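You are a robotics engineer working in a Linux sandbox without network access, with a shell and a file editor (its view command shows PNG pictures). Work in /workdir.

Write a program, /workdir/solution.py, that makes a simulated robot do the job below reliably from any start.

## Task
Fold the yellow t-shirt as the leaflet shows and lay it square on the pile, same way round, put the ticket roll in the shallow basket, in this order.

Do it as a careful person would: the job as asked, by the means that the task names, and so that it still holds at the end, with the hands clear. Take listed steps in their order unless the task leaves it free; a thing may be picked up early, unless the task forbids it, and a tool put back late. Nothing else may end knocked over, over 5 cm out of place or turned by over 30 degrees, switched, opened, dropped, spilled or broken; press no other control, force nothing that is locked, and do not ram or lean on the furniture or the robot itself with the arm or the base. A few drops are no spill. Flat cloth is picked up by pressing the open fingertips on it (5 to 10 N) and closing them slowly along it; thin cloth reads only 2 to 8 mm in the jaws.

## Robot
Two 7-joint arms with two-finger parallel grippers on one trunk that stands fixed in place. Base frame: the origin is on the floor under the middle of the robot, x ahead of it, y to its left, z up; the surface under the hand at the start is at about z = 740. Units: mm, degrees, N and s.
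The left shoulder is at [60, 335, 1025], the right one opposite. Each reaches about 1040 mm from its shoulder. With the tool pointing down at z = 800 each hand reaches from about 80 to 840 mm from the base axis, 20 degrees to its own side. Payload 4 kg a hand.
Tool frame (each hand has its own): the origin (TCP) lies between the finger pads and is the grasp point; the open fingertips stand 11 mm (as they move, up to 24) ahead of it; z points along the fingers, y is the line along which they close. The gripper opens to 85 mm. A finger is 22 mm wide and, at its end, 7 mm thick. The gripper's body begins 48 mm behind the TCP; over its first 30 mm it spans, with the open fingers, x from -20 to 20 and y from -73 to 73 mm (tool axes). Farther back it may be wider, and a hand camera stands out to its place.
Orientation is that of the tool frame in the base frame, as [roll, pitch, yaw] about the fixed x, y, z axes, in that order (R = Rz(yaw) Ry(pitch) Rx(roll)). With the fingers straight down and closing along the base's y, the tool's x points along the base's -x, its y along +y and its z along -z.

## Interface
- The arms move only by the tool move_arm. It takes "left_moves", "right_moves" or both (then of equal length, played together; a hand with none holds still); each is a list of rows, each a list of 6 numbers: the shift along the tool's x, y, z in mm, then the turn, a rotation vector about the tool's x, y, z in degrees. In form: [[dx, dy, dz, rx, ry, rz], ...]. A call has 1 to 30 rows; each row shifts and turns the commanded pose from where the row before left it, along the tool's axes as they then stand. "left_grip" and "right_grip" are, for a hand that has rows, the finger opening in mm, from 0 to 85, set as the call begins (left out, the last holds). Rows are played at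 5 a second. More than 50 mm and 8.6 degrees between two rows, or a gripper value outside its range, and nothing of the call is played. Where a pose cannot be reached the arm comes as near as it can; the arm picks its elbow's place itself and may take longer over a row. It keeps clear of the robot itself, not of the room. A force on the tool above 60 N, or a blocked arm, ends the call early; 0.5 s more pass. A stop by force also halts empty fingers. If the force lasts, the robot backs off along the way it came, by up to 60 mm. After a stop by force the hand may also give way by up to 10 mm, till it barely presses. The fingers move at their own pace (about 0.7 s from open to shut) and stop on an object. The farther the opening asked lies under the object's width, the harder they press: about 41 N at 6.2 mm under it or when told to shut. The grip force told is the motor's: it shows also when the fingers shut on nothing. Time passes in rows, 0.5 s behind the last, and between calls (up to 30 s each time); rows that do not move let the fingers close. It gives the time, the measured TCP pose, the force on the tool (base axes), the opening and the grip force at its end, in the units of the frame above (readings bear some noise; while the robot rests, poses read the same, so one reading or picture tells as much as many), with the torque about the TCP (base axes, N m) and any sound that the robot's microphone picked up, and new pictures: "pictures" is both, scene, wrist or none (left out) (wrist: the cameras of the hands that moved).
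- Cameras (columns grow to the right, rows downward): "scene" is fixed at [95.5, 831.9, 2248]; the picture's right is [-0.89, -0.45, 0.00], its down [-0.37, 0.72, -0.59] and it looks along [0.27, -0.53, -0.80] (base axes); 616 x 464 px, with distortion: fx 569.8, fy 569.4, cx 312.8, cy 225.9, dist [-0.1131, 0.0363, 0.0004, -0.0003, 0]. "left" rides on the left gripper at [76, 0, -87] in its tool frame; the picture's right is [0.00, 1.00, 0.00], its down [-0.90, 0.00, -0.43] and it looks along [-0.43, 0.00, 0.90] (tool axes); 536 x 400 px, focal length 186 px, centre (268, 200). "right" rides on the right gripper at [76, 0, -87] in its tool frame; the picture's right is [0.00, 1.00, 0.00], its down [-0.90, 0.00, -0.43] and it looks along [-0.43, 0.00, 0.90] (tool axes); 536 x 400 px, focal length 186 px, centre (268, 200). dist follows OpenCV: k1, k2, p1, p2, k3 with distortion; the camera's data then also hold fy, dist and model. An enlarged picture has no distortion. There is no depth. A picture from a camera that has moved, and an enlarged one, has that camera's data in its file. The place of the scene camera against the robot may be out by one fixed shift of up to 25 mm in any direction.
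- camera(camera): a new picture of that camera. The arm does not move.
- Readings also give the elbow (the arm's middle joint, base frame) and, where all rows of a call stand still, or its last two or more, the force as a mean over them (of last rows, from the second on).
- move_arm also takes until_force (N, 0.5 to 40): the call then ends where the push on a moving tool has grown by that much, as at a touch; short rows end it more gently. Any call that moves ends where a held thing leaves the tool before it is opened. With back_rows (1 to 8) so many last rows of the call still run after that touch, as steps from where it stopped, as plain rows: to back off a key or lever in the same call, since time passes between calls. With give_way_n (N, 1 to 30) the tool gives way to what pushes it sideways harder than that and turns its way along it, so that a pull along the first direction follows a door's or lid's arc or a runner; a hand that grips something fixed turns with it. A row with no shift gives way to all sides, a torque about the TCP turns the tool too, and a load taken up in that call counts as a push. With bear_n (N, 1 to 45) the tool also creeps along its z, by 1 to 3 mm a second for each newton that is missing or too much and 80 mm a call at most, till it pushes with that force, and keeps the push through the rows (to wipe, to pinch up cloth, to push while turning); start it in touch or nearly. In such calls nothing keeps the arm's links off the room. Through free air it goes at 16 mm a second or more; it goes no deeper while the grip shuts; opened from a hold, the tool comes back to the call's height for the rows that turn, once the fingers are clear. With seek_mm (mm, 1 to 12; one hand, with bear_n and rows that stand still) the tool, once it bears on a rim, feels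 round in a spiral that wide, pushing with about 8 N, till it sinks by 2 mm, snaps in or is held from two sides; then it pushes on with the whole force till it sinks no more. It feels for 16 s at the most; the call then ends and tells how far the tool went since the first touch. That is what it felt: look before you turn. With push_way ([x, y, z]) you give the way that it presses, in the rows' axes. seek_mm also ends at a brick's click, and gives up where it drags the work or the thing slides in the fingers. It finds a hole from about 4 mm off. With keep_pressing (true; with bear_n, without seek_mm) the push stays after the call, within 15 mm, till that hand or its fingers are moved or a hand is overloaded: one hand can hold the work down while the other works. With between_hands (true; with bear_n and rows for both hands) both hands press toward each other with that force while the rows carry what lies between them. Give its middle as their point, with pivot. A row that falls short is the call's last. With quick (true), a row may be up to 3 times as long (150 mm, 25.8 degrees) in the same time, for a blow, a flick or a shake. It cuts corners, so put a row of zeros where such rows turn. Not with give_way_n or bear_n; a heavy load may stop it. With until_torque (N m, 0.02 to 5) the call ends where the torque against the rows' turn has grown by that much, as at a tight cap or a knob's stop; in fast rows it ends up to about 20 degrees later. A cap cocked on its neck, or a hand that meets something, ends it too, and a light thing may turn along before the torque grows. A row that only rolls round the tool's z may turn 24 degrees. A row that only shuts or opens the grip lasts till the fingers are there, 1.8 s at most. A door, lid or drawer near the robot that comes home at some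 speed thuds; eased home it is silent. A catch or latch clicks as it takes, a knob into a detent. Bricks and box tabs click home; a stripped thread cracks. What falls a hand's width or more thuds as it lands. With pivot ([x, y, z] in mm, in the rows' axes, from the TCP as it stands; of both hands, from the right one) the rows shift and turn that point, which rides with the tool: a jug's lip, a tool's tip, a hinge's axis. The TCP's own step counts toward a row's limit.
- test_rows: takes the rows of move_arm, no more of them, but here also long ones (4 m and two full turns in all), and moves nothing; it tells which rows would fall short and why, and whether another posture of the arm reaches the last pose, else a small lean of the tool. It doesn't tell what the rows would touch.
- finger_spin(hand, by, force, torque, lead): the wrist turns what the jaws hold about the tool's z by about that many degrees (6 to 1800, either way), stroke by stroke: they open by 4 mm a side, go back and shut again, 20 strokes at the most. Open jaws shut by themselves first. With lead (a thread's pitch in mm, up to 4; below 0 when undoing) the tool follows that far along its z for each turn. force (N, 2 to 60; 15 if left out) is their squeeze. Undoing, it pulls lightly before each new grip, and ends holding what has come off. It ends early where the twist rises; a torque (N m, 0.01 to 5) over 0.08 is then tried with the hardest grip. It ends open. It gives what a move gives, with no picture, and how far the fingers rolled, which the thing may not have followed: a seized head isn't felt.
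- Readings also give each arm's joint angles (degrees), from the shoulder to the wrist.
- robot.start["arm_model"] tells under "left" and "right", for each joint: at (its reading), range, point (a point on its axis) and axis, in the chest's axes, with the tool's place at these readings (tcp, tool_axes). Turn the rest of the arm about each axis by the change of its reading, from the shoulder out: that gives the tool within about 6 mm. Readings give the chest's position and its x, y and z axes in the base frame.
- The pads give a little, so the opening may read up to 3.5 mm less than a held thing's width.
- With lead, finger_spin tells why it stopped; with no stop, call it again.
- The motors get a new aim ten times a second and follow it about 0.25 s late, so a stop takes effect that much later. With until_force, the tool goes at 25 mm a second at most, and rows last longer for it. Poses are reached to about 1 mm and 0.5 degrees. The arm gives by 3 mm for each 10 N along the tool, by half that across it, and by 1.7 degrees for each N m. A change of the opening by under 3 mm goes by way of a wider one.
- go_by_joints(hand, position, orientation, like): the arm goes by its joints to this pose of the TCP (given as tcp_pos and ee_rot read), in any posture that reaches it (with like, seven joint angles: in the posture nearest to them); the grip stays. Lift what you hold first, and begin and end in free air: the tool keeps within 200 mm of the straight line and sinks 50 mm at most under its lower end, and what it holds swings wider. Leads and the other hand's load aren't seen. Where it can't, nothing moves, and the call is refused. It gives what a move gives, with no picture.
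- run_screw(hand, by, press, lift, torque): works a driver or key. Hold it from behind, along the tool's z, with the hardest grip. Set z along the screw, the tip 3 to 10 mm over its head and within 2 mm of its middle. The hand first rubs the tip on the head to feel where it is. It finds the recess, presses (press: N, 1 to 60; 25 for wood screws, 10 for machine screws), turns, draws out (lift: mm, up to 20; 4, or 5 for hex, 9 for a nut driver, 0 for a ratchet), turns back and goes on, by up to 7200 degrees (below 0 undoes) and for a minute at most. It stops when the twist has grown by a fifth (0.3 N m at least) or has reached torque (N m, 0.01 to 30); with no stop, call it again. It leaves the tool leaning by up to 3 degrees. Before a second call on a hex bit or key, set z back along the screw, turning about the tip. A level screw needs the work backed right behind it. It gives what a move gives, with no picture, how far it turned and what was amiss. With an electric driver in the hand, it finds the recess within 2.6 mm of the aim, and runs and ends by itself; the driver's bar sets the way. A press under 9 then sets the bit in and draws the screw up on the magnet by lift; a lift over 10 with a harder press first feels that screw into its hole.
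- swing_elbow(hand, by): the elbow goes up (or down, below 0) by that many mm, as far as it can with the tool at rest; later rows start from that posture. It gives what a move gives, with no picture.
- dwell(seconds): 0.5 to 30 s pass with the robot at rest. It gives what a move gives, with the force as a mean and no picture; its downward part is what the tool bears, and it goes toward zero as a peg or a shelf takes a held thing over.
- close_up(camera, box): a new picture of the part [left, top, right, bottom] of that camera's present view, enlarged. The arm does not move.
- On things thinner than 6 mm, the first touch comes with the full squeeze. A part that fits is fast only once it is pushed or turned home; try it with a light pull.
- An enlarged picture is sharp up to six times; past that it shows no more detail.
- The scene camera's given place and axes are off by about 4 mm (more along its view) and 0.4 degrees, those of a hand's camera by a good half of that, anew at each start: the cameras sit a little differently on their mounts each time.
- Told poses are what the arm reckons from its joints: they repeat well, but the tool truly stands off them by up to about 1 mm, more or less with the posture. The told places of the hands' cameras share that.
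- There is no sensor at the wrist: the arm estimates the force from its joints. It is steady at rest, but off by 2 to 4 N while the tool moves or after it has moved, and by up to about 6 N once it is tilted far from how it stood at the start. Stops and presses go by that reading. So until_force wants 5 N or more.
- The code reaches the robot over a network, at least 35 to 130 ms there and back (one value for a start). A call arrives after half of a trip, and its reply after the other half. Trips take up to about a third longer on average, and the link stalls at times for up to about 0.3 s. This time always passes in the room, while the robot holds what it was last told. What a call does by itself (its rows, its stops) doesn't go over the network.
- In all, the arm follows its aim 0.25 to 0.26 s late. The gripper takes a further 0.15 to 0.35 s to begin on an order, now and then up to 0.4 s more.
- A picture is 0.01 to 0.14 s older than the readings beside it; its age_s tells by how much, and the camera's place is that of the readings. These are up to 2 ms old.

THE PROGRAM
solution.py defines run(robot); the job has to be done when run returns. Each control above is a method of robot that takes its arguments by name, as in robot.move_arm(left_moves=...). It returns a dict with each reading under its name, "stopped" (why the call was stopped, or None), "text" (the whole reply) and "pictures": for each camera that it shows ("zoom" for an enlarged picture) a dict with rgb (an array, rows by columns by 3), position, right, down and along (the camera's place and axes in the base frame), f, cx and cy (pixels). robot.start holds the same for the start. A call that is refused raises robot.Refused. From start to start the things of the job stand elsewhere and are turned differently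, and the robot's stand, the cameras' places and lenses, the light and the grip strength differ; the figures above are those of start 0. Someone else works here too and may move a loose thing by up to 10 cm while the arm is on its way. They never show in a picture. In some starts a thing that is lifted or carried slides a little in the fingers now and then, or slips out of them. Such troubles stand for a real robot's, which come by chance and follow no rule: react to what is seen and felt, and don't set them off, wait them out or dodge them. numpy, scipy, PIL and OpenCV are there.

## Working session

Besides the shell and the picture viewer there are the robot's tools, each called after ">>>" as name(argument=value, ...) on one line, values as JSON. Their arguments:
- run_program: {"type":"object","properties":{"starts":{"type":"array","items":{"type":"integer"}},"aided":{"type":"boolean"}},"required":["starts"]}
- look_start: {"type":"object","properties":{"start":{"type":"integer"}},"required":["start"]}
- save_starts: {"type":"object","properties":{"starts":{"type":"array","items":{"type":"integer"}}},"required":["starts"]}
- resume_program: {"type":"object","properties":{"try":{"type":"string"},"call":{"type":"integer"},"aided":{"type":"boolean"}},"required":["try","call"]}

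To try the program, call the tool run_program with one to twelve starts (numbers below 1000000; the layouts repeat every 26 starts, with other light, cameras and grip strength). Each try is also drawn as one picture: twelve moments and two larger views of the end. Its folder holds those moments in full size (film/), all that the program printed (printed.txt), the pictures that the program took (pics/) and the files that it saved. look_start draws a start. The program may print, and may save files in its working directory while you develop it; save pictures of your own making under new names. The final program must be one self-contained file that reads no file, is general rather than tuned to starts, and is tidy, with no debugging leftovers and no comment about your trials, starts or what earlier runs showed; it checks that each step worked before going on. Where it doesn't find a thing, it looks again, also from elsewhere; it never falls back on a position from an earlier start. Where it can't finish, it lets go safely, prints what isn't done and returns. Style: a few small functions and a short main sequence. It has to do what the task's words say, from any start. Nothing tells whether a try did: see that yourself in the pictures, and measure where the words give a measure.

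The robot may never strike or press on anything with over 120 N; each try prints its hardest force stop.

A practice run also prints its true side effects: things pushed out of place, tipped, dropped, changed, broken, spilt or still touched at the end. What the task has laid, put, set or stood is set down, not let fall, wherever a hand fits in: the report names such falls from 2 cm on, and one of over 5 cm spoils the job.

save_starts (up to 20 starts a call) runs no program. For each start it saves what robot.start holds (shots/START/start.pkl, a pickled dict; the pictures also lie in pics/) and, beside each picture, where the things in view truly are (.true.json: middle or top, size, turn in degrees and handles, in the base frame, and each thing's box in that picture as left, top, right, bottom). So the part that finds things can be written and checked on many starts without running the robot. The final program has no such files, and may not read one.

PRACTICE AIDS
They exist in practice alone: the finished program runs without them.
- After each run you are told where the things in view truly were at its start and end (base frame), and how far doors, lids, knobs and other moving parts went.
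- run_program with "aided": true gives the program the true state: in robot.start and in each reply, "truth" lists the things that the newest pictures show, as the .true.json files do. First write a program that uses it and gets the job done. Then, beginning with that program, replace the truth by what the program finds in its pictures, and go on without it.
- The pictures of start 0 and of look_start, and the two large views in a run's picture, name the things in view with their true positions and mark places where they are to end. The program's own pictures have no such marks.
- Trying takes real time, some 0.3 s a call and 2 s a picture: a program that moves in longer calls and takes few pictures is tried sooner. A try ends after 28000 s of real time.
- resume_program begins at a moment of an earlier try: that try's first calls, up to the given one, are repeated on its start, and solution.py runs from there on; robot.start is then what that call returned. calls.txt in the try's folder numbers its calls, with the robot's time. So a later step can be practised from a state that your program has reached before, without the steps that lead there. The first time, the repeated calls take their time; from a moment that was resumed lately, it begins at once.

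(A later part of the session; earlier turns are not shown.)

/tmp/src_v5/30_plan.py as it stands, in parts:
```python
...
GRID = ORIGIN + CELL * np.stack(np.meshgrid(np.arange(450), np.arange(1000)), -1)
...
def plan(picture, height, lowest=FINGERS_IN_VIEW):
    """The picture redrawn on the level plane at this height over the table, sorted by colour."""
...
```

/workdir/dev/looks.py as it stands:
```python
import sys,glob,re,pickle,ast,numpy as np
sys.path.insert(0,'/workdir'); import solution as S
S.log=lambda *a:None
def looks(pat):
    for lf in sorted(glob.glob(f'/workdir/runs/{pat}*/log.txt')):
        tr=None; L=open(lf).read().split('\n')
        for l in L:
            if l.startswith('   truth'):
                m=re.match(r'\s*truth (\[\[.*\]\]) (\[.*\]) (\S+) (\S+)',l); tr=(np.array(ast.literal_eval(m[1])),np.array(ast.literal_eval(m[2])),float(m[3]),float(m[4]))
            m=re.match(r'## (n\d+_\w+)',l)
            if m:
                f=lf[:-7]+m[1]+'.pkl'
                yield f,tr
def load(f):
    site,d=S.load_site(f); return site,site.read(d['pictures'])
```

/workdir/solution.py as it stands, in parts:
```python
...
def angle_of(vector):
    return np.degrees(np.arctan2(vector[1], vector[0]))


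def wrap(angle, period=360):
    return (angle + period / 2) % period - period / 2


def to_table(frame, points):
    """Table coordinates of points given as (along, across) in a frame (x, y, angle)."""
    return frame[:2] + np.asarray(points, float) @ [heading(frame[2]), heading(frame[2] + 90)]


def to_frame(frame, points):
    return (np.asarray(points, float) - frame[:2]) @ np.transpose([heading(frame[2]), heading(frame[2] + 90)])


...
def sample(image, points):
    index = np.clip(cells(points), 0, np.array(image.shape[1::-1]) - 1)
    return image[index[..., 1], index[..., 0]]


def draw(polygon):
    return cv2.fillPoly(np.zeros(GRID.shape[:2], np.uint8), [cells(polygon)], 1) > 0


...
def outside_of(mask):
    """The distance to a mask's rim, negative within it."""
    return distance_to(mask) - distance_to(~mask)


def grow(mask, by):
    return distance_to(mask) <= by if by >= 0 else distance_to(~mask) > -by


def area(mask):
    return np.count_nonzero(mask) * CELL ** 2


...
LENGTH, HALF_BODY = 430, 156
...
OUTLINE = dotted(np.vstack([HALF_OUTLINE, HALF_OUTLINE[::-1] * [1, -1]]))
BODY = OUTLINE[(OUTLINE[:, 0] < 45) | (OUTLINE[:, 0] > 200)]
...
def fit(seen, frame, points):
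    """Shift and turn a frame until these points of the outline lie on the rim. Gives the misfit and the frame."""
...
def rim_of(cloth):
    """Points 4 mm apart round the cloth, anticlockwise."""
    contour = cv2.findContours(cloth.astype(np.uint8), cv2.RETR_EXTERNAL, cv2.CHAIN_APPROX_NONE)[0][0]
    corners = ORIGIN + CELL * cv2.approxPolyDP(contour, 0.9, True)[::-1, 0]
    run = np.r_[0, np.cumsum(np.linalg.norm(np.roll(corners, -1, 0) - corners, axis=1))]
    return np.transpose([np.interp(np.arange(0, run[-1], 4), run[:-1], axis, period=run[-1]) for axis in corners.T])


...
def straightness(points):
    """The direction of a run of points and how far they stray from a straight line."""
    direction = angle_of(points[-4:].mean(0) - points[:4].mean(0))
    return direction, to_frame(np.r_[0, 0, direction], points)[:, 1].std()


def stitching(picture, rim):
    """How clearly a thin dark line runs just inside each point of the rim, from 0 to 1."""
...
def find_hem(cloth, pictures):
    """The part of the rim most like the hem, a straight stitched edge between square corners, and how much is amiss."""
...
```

View /workdir/pics/m.png

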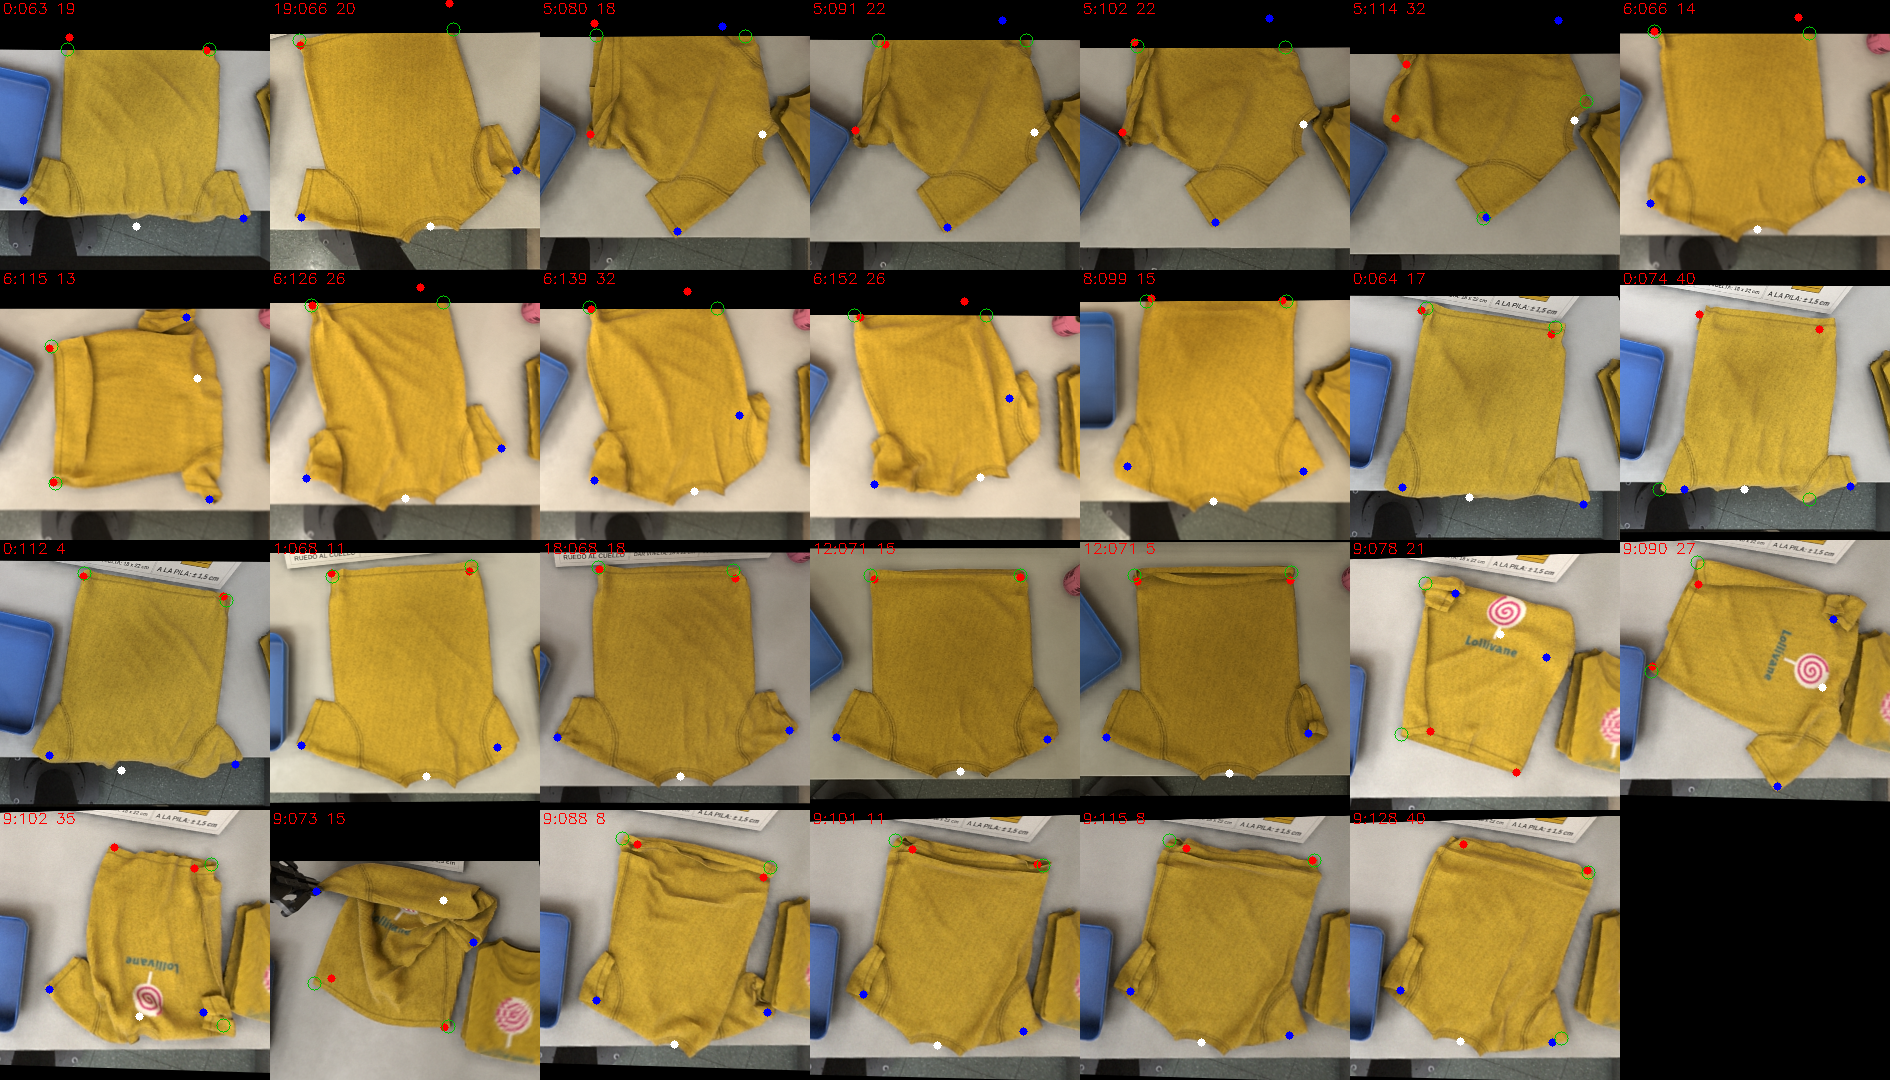

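```bash
cd /workdir && cat > /tmp/q.py <<'E'
import sys; sys.path.insert(0,'/workdir/dev')
from looks import *
for f,tr in list(looks('021_start0'))+list(looks('021_start5')):
    d=pickle.load(open(f,'rb'))
    for p in d['pictures']:
        v=S.plan(p,4); print(f[-22:-4],np.round(p['position']),np.round(np.array(p['along'])*100),p['rgb'].shape[:2],round(p['f']),'x',S.GRID[v.seen][:,0].min(),S.GRID[v.seen][:,0].max())
E
cd /tmp && python3 q.py; cd /workdir; ./lg 021_start0 83 105 170
```

```text
1_start0/n049_bare [ 545.    4. 1233.] [-47.  -4. -88.] (400, 536) 328 x 176.0 720.0
1_start0/n049_bare [ 550. -340. 1227.] [-52.   0. -85.] (400, 536) 296 x 160.0 686.0
1_start0/n060_bare [ 544.    7. 1233.] [-48.  -4. -88.] (400, 536) 328 x 174.0 718.0
1_start0/n071_bare [ 550. -341. 1228.] [-52.  -0. -85.] (400, 536) 296 x 160.0 684.0
1_start0/n082_bare [ 546.    7. 1232.] [-47.  -4. -88.] (400, 536) 328 x 176.0 718.0
1_start0/n093_bare [ 550. -340. 1227.] [-52.  -0. -86.] (400, 536) 296 x 164.0 688.0
1_start0/n104_bare [ 545.    7. 1231.] [-47.  -4. -88.] (400, 536) 328 x 180.0 722.0
1_start0/n115_bare [ 552. -340. 1227.] [-52.  -0. -86.] (400, 536) 296 x 166.0 688.0
1_start0/n126_bare [ 547.    6. 1232.] [-48.  -4. -88.] (400, 536) 328 x 168.0 718.0
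1_start5/n050_bare [ 521.  -75. 1247.] [-29.   0. -96.] (400, 536) 332 x 296.0 812.0
1_start5/n050_bare [ 521. -415. 1246.] [-28.   0. -96.] (400, 536) 332 x 300.0 818.0
1_start5/n062_bare [ 522.  -74. 1247.] [-28.  -0. -96.] (400, 536) 332 x 298.0 820.0
1_start5/n070_bare [ 520.  -76. 1247.] [-28.   0. -96.] (400, 536) 332 x 298.0 814.0
1_start5/n070_bare [ 522. -415. 1245.] [-28.  -1. -96.] (400, 536) 332 x 300.0 818.0
1_start5/n083_bare [ 520.  -75. 1247.] [-28.   0. -96.] (400, 536) 332 x 296.0 818.0
1_start5/n095_bare [ 522. -415. 1246.] [-28.  -0. -96.] (400, 536) 332 x 304.0 824.0
1_start5/n106_bare [ 522.  -74. 1246.] [-28.   1. -96.] (400, 536) 332 x 298.0 816.0
1_start5/n118_bare [ 523. -415. 1246.] [-29.  -1. -96.] (400, 536) 332 x 302.0 818.0
1_start5/n130_bare [ 523.  -74. 1246.] [-29.   1. -96.] (400, 536) 332 x 298.0 816.0
1_start5/n142_bare [ 520. -415. 1246.] [-28.  -1. -96.] (400, 536) 332 x 298.0 818.0
83 [1834|187.8] pinch>press l[350 -194 782][15 0 0] F[2 -2 -1] w36.1 
 truth [[582,-322,746],[490,-368,742],[338,-188,747],[571,-29,767]] [521,-22,748] 0.56 794.0
84 [1842|188.8] pinch>press l[350 -195 765][15 0 0] F[2 2 8] w36.5 
 truth [[582,-322,746],[490,-368,742],[340,-192,741],[572,-28,767]] [521,-22,749] 0.55 794.0
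85 [1895|194.7] pinch>grip l[351 -196 766][15 0 0] F[1 0 9] w4.9 
 truth [[582,-322,746],[490,-368,742],[343,-197,746],[570,-29,768]] [518,-25,751] 0.54 794.0
86 [1908|196] hold_up>carry l[349 -173 892][15 0 -8] F[0 0 1] w4.9 r[565 -322 892][35 0 8] F[1 1 0] w2.7 
 truth [[503,-295,793],[458,-356,750],[341,-178,872],[537,-38,768]] [484,-34,747] 0.47 887.0
87 [1931|198.8] sweep>carry l[456 -39 1193][-47 0 -9] F[1 2 1] w4.9 r[436 -304 1192][-27 0 8] F[0 1 -1] w2.3 
 truth [[431,-230,1088],[366,-223,1033],[451,-36,1172],[492,-276,805]] [458,-64,939] 0.2 1185.0
88 [1969|204] draw_over_edge>hold_up l[462 56 1195][-48 0 -9] F[1 -4 0] w4.9 r[430 -399 1194][-27 0 9] F[0 2 0] w2.7 stopped in row 22 (left hand):  changed by as much as
 truth [[449,-288,1170],[423,-242,1096],[458,58,1173],[461,-282,851]] [473,-50,960] 0.19 1186.0
## span 449.0606421286564
89 [2025|210.7] sweep>carry l[592 -18 778][-47 0 -8] F[1 0 1] w4.9 r[572 -343 778][-27 0 9] F[-1 1 1] w2.7 
 truth [[598,-260,772],[566,-241,763],[588,-16,757],[333,-264,744]] [466,-39,748] 0.54 795.0
90 [2037|211.8] release>grip r[572 -343 780][-27 0 9] F[-1 0 1] w36.5 
 truth [[596,-254,769],[565,-239,763],[588,-16,757],[333,-264,744]] [466,-39,748] 0.53 794.0
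91 [2051|213.1] bare_the_hem>release r[558 -347 880][-27 0 9] F[0 0 1] w36.9 
 truth [[596,-256,770],[565,-239,763],[588,-16,757],[333,-264,744]] [466,-39,748] 0.54 794.0
92 [2071|215.2] look>stand r[468 -340 1149][0 -6 0] F[0 -1 0] w84.7 
## n093_bare area 78860.0 up {'hem': ((32.838),([596.8,102.8,-106.5]))}
94 [2098|218.3] pinch>press r[351 -258 783][3 -3 0] F[0 -2 0] w36.5 
95 [2106|219.3] pinch>press r[351 -258 765][3 -3 0] F[-1 -1 12] w36.9 
 truth [[596,-256,770],[565,-239,763],[588,-16,757],[332,-265,743]] [466,-39,748] 0.54 794.0
96 [2161|225.2] pinch>grip r[353 -258 766][3 -2 -1] F[0 0 14] w6.1 
 truth [[596,-256,770],[565,-240,764],[588,-16,757],[340,-256,750]] [464,-47,749] 0.52 794.0
97 [2179|227.1] hold_up>carry l[584 -27 894][-47 0 -8] F[2 -1 0] w4.9 r[347 -265 892][3 0 9] F[0 1 0] w3.0 
 truth [[557,-264,769],[522,-246,767],[580,-25,873],[335,-263,876]] [424,-90,743] 0.43 886.0
98 [2209|229.5] sweep>carry l[458 -2 1194][-4 0 -9] F[3 0 0] w4.9 r[434 -340 1193][46 0 9] F[1 0 0] w3.0 
 truth [[420,-297,851],[546,-50,852],[451,-5,1173],[425,-346,1176]] [371,-162,1048] 0.26 1188.0
99 [2248|234] draw_over_edge>hold_up l[463 72 1194][-5 0 -9] F[1 -4 1] w3.4 r[429 -415 1192][46 0 9] F[0 4 0] w3.0 stopped in row 18 (left hand):  changed by as much as w
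 truth [[464,-308,874],[515,-44,886],[456,70,1174],[420,-421,1175]] [427,-166,1116] 0.19 1188.0
## span 480.9139603661322
100 [2307|240.1] sweep>carry l[595 -17 780][-4 0 -9] F[1 0 1] w3.4 r[571 -344 778][46 0 9]  w3.0 
 truth [[360,-309,742],[433,-62,742],[589,-19,760],[561,-351,761]] [579,-170,747] 0.58 781.0
101 [2316|241.1] release>grip l[595 -16 781][-4 0 -8] F[2 0 0] w36.5 
 truth [[360,-309,742],[433,-62,742],[586,-17,759],[561,-351,761]] [579,-170,747] 0.58 781.0
102 [2333|243.1] bare_the_hem>release l[580 -13 879][-4 0 -8] F[2 -1 1] w36.5 
 truth [[360,-309,742],[433,-62,742],[586,-17,758],[561,-351,761]] [579,-170,747] 0.58 781.0
103 [2358|245.8] look>stand l[467 4 1147][0 -2 -3] F[1 -1 1] w85.1 
 truth [[360,-309,742],[433,-62,742],[586,-17,759],[561,-351,761]] [579,-170,747] 0.58 781.0
## n104_bare area 84036.0 {'hem': ((21.23),([816.8,-190.7,178.6]))}
105 [2393|249.8] pinch>press l[387 -186 783][-6 0 1] F[2 -1 0] w36.1 
 truth [[360,-309,742],[433,-62,742],[586,-17,758],[561,-351,761]] [579,-170,747] 0.58 781.0
```

```bash
cd /workdir && cp -r src /tmp/src_v6 && cat > dev/cache.py <<'E'
import sys; sys.path.insert(0,'/workdir/dev')
from looks import *
import os; os.chdir('/tmp')
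C=pickle.load(open('/tmp/looks.pkl','rb')) if os.path.exists('/tmp/looks.pkl') else {}
for run in sys.argv[1:]:
  for f,tr in looks(run):
    key=f.split('runs/')[1].replace('_start',' ').replace('/n',':')[:-4]
    if tr is None or not('bare' in f or 'spread' in f) or key in C: continue
    try: site,seen=load(f)
    except S.Trouble: continue
    C[key]=dict(f=f,tr=tr,cloth=np.packbits(seen.cloth),known=np.packbits(seen.known),up=seen.face_up,spread=site.spread,edge=site.edge)
pickle.dump(C,open('/tmp/looks.pkl','wb')); print(len(C))
E
time python3 dev/cache.py 010 011 018 019 020 021
cat > /tmp/h3.py <<'E'
import sys; sys.path.insert(0,'/workdir')
from solution import *
C=pickle.load(open('/tmp/looks.pkl','rb')); U=lambda b:np.unpackbits(b).reshape(1000,450)>0
def find_hem2(cloth,pictures):
    rim, points = rim_of(cloth), GRID[::2, ::2][cloth[::2, ::2]]
    stitched = np.max([stitching(picture, rim) for picture in pictures], 0)
    hems=[]
    for first in range(0,len(rim),2):
        run=np.arange(first,first+54)%len(rim)
        direction, stray = straightness(rim[run])
        if stray>8: continue
        frame=np.r_[rim[run].mean(0), wrap(direction-90)]
        along,across=to_frame(frame,points).T
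        band=along>-130
        width=np.ptp(across[band]); fill=band.sum()*16/130/(width+4)
        parts=np.array([stray,12*(1-np.percentile(stitched[run],35)),max(abs(width-305)-20,0)/4,max(along.max()-10,0)/4,40*max(0.95-fill,0)])
        hems.append((parts.sum(),parts,frame,{s:points[band][np.argmax((along+s*across)[band])] for s in(1,-1)}))
    return min(hems,key=lambda h:h[0]) if hems else (99,0,0,0)
out=[]
for k,d in C.items():
    cloth=U(d['cloth']); pics=pickle.load(open(d['f'],'rb'))['pictures']; a,parts,fr,c=find_hem2(cloth,pics)
    if a<20:
        H=d['tr'][0][:2,:2]; e=min(np.linalg.norm(H[::j]-list(c.values()),axis=1).max() for j in(1,-1)); out.append((a,e,k.split('_')[0],parts,find_hem(cloth,pics).amiss))
out.sort(key=lambda o:o[0])
print(' | '.join(f'{a:.0f}:{e:.0f}' for a,e,k,p,o in out if a<6))
for a,e,k,p,o in out:
    if a>=6 and (a<15 or e<70): print(f'{a:.1f} e{e:.0f} {k}',np.round(p).astype(int),f'old {o:.0f}')
E
cd /tmp; time python3 h3.py
```

```text
218
1:17 | 1:11 | 1:9 | 1:13 | 1:6 | 1:7 | 1:9 | 1:8 | 1:17 | 1:10 | 1:6 | 1:9 | 1:14 | 1:7 | 1:14 | 1:32 | 1:15 | 2:26 | 2:26 | 2:13 | 2:7 | 2:16 | 2:33 | 2:30 | 2:14 | 3:14 | 3:34 | 3:10 | 3:17 | 3:33 | 3:41 | 3:17 | 3:41 | 3:13 | 4:42 | 5:42 | 6:59
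6.3 e47 010 6:066 [3 0 0 0 3] old 25
6.7 e21 011 5:137 [2 0 4 0 1] old 26
6.7 e34 010 6:078 [1 0 0 0 6] old 23
6.8 e78 021 9:143 [6 0 0 0 0] old 29
6.9 e35 021 9:073 [6 0 0 0 1] old 15
7.3 e294 011 6:092 [1 2 0 3 0] old 20
7.3 e11 011 8:099 [0 7 0 0 0] old 15
7.4 e24 020 9:053 [2 0 0 0 5] old 30
7.4 e60 019 5:066 [3 0 1 0 3] old 39
7.5 e89 019 15:042 [6 0 0 0 2] old 30
7.5 e99 019 12:045 [5 0 0 0 2] old 34
7.7 e52 021 21:134 [5 0 0 0 2] old 51
7.8 e258 019 5:135 [2 0 1 4 0] old 23
7.9 e11 020 12:071 [1 7 0 0 0] old 15
7.9 e6 020 5:054 [6 0 0 0 1] old 17
9.2 e36 021 9:101 [6 3 0 0 0] old 11
9.2 e29 010 1:105 [2 7 0 0 1] old 21
9.8 e282 011 5:044 [1 4 3 0 2] old 23
9.9 e285 021 21:071 [7 0 0 1 2] old 21
10.1 e56 011 6:126 [ 1 10  0  0  0] old 26
10.8 e26 011 5:080 [4 0 4 0 3] old 18
10.9 e8 010 5:057 [1 0 3 0 7] old 14
11.0 e56 020 9:078 [3 6 1 0 1] old 21
11.4 e72 011 6:139 [ 0 11  0  0  0] old 32
11.4 e71 021 5:142 [ 1 10  0  0  0] old 27
11.4 e46 019 12:085 [5 0 0 0 7] old 29
11.4 e161 019 12:082 [5 0 0 0 7] old 29
12.0 e24 011 0:063 [ 0 12  0  0  0] old 19
12.1 e225 020 21:085 [1 8 2 0 1] old 32
12.3 e256 019 15:053 [3 9 0 0 0] old 57
12.6 e66 021 21:084 [ 1 12  0  0  0] old 21
13.0 e328 020 5:065 [4 9 0 0 0] old 25
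13.0 e123 019 1:031 [7 0 0 0 6] old 34
13.1 e12 019 18:054 [ 1 12  0  0  0] old 19
13.2 e78 021 5:106 [ 1 12  0  0  0] old 22
13.2 e42 011 6:066 [ 0 10  2  0  1] old 14
13.3 e253 019 12:069 [3 1 7 0 2] old 34
13.3 e68 011 6:103 [ 1 12  0  0  0] old 18
13.4 e245 021 5:070 [3 8 0 0 3] old 32
13.4 e339 020 0:085 [3 8 0 0 2] old 34
13.5 e35 020 9:105 [3 3 7 0 1] old 34
13.5 e47 020 9:119 [1 5 6 0 2] old 36
13.7 e294 020 21:061 [1 9 4 0 0] old 28
14.1 e102 021 0:071 [8 1 0 0 5] old 45
14.1 e35 020 9:102 [3 3 7 0 1] old 35
14.2 e58 019 15:126 [6 0 3 0 5] old 35
14.3 e58 019 15:129 [5 0 5 0 4] old 38
14.4 e280 019 5:043 [ 1 12  0  0  1] old 31
14.6 e20 019 0:126 [ 1  0 13  0  0] old 38
14.7 e247 021 5:062 [3 8 0 0 3] old 37
14.8 e304 011 5:067 [8 4 0 3 0] old 19
14.8 e275 019 12:058 [ 2 10  0  3  0] old 33
14.9 e55 011 19:066 [ 4 10  0  0  1] old 20
15.2 e41 011 5:126 [6 0 9 0 1] old 35
15.2 e27 019 15:102 [ 2 12  0  0  2] old 29
15.6 e53 011 6:152 [6 9 0 0 1] old 26
16.7 e32 010 1:083 [ 6  0  0  1 10] old 30
17.0 e58 011 0:040 [8 2 0 1 6] old 42
17.4 e54 021 5:095 [ 5  0 10  0  2] old 46
17.9 e16 010 5:045 [3 0 7 1 7] old 18
18.0 e16 011 5:102 [8 0 0 1 9] old 22
19.2 e11 021 5:083 [5 1 9 0 5] old 57
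19.5 e45 019 15:079 [ 2 11  1  0  6] old 38
19.9 e45 019 15:076 [ 2 12  1  0  6] old 38
real	3m51.342s
user	3m45.817s
sys	0m3.662s

real	0m10.632s
user	0m10.596s
sys	0m0.287s
```

```bash
cat > /tmp/h4.py <<'E'
import sys; sys.path.insert(0,'/workdir')
from solution import *
C=pickle.load(open('/tmp/looks.pkl','rb')); U=lambda b:np.unpackbits(b).reshape(1000,450)>0
def find_body(cloth, frame):
    for _ in range(2):
        along, across = to_frame(frame, GRID[cloth]).T
        far = np.percentile(along, 98) + 8
        rows = far - np.arange(40, 221, 10)
        left, right = np.transpose([np.percentile(across[np.argsort(abs(along - row))[:300]], [100, 0]) for row in rows])
        width = np.median(left - right)
        even = abs(left - right - width) < 10
        slope, offset = np.polyfit(rows[even], (left + right)[even] / 2, 1)
        frame = np.r_[to_table(frame, (far - LENGTH, offset + slope * (far - LENGTH))), frame[2] + angle_of((1, slope))]
    return frame, width, even.mean()
for k,d in C.items():
    T,neck,op,top=d['tr']; H=T[:2,:2]
    if not (H[:,0].min()>d['edge']+270 and np.linalg.norm(H[0]-H[1])>220 and neck[0]<d['edge']+120): continue
    cloth=U(d['cloth']); fr,w,ev=find_body(cloth,d['spread'])
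    seen=SimpleNamespace(cloth=cloth,known=U(d['known'])&(GRID[...,0]>d['edge']),outside=outside_of(cloth))
    a,f2=min((fit(seen, d['spread'] + [0, -7 * turn, turn], BODY) for turn in (0, -6, 6)), key=lambda found: found[0])
    torso=draw(to_table(fr,np.clip(OUTLINE,[0,-w/2],[999,w/2]))); outline=draw(to_table(fr,OUTLINE))
    print(k[:12],'w',round(w),'ev',round(ev,1),'neck',np.round(to_frame(fr,neck[:2])).astype(int),'old',np.round(to_frame(f2,neck[:2])).astype(int),'hem',np.round(to_frame(fr,H)).astype(int).ravel(),'bare',area(torso&seen.known&(seen.outside>8)),'spare',area(cloth&seen.known&~grow(outline,10)),np.round(sample(seen.outside,to_table(fr,[(110,175),(110,-175)]))),op,top)
E
cd /tmp; python3 h4.py | sed 's/  */ /g; s/\.0//g'
```

```text
010 1:094_sp w 302 ev 0.8 neck [180 8] old [103 9] hem [ 445 162 416 -152] bare 7756 spare 0 [24. 8.] 0.68 781
010 5:070_sp w 302 ev 1 neck [166 -14] old [ 96 -16] hem [ 435 162 417 -149] bare 1380 spare 0 [23. 4.] 0.7 782
010 5:097_sp w 296 ev 0.5 neck [61 5] old [ 15 -34] hem [ 423 -170 424 139] bare 1120 spare 176 [-22. 22.] 0.78 780
010 6:066_sp w 287 ev 0.8 neck [107 -22] old [ 77 -66] hem [432 161 339 -98] bare 11392 spare 20 [-8. 31.] 0.71 769
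010 6:102_sp w 296 ev 1 neck [149 -18] old [ 95 -33] hem [ 434 158 409 -135] bare 7560 spare 0 [ 6. -17.] 0.74 773
011 0:063_sp w 302 ev 1 neck [75 -5] old [ 57 -14] hem [ 448 144 432 -131] bare 116 spare 196 [-19. -6.] 0.84 765
011 0:076_sp w 214 ev 0.9 neck [80 52] old [59 -1] hem [432 145 433 -89] bare 132 spare 0 [69. -2.] 0.61 775
011 0:080_sp w 214 ev 0.9 neck [79 52] old [59 -1] hem [430 145 431 -89] bare 120 spare 0 [70. 2.] 0.61 775
011 0:084_sp w 214 ev 0.9 neck [79 52] old [59 -3] hem [430 145 431 -89] bare 116 spare 0 [70. 2.] 0.61 775
011 0:088_sp w 214 ev 0.9 neck [79 52] old [59 -1] hem [430 145 431 -89] bare 128 spare 0 [70. 2.] 0.61 775
011 0:092_sp w 214 ev 0.9 neck [79 52] old [59 -1] hem [431 145 430 -89] bare 108 spare 0 [70. 2.] 0.61 775
011 0:096_sp w 214 ev 0.9 neck [80 53] old [59 -1] hem [432 145 431 -89] bare 68 spare 0 [67. 4.] 0.61 775
011 0:100_sp w 214 ev 0.9 neck [81 53] old [59 -1] hem [433 145 432 -89] bare 64 spare 0 [69. -2.] 0.61 775
011 19:066_s w 317 ev 0.9 neck [ 16 -10] old [ 6 -26] hem [ 433 148 437 -162] bare 12 spare 432 [-39. -33.] 0.96 767
011 6:066_sp w 309 ev 1 neck [29 7] old [15 13] hem [ 449 157 438 -133] bare 1668 spare 352 [-28. -26.] 0.93 771
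011 8:099_sp w 300 ev 1 neck [30 -4] old [9 3] hem [ 434 129 435 -134] bare 520 spare 4 [-18. -27.] 0.88 766
019 0:064_sp w 292 ev 0.8 neck [71 4] old [70 -4] hem [ 430 143 414 -121] bare 396 spare 0 [ 2. -20.] 0.8 765
019 0:074_sp w 278 ev 0.8 neck [80 7] old [76 53] hem [ 417 138 416 -105] bare 688 spare 0 [12. -4.] 0.75 765
019 0:077_sp w 278 ev 0.8 neck [80 6] old [76 53] hem [ 417 138 416 -105] bare 688 spare 0 [14. -4.] 0.75 765
019 0:112_sp w 303 ev 1 neck [54 11] old [58 -4] hem [ 427 141 428 -141] bare 24 spare 0 [ -8. -17.] 0.83 759
019 1:068_sp w 309 ev 0.8 neck [ 18 -14] old [ 21 -12] hem [ 438 143 420 -132] bare 1200 spare 0 [-39. -6.] 0.91 770
019 15:053_b w 311 ev 0.8 neck [199 -27] old [146 -16] hem [ 431 132 391 -119] bare 3660 spare 236 [52. 11.] 0.64 785
019 18:068_s w 313 ev 0.8 neck [15 0] old [27 14] hem [ 437 138 404 -132] bare 812 spare 408 [-42. -46.] 0.94 765
020 12:071_s w 311 ev 1 neck [37 -2] old [ 28 -18] hem [ 428 150 418 -142] bare 2900 spare 1076 [-23. -20.] 0.89 771
021 12:071_s w 309 ev 1 neck [27 -4] old [14 16] hem [ 422 156 403 -149] bare 1664 spare 724 [-28. -25.] 0.91 764
021 21:084_b w 313 ev 0.5 neck [108 11] old [119 6] hem [ 359 152 360 -134] bare 18628 spare 5112 [32. 42.] 0.71 772
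021 5:106_ba w 296 ev 0.3 neck [ 99 -55] old [ 88 -20] hem [ 391 -158 347 100] bare 24756 spare 1600 [40. 50.] 0.67 775
021 5:142_ba w 287 ev 0.6 neck [83 -4] old [ 95 -14] hem [ 387 131 348 -132] bare 20460 spare 396 [28. 41.] 0.67 774
021 9:088_sp w 284 ev 0.8 neck [ 36 -29] old [12 18] hem [ 414 118 397 -141] bare 3032 spare 0 [ -2. -10.] 0.79 774
021 9:101_sp w 309 ev 1 neck [ 33 -12] old [ 37 -10] hem [ 408 113 426 -137] bare 5636 spare 0 [-11. 2.] 0.83 772
021 9:115_sp w 309 ev 1 neck [ 38 -15] old [41 13] hem [ 407 109 446 -140] bare 7352 spare 76 [ -9. -10.] 0.82 765
021 9:128_sp w 311 ev 1 neck [ 31 -17] old [47 13] hem [ 406 106 438 -145] bare 4888 spare 0 [ 2. -28.] 0.84 764
021 9:131_ba w 312 ev 1 neck [ 31 -17] old [47 13] hem [ 406 106 438 -145] bare 5020 spare 0 [ 2. -28.] 0.84 764
```

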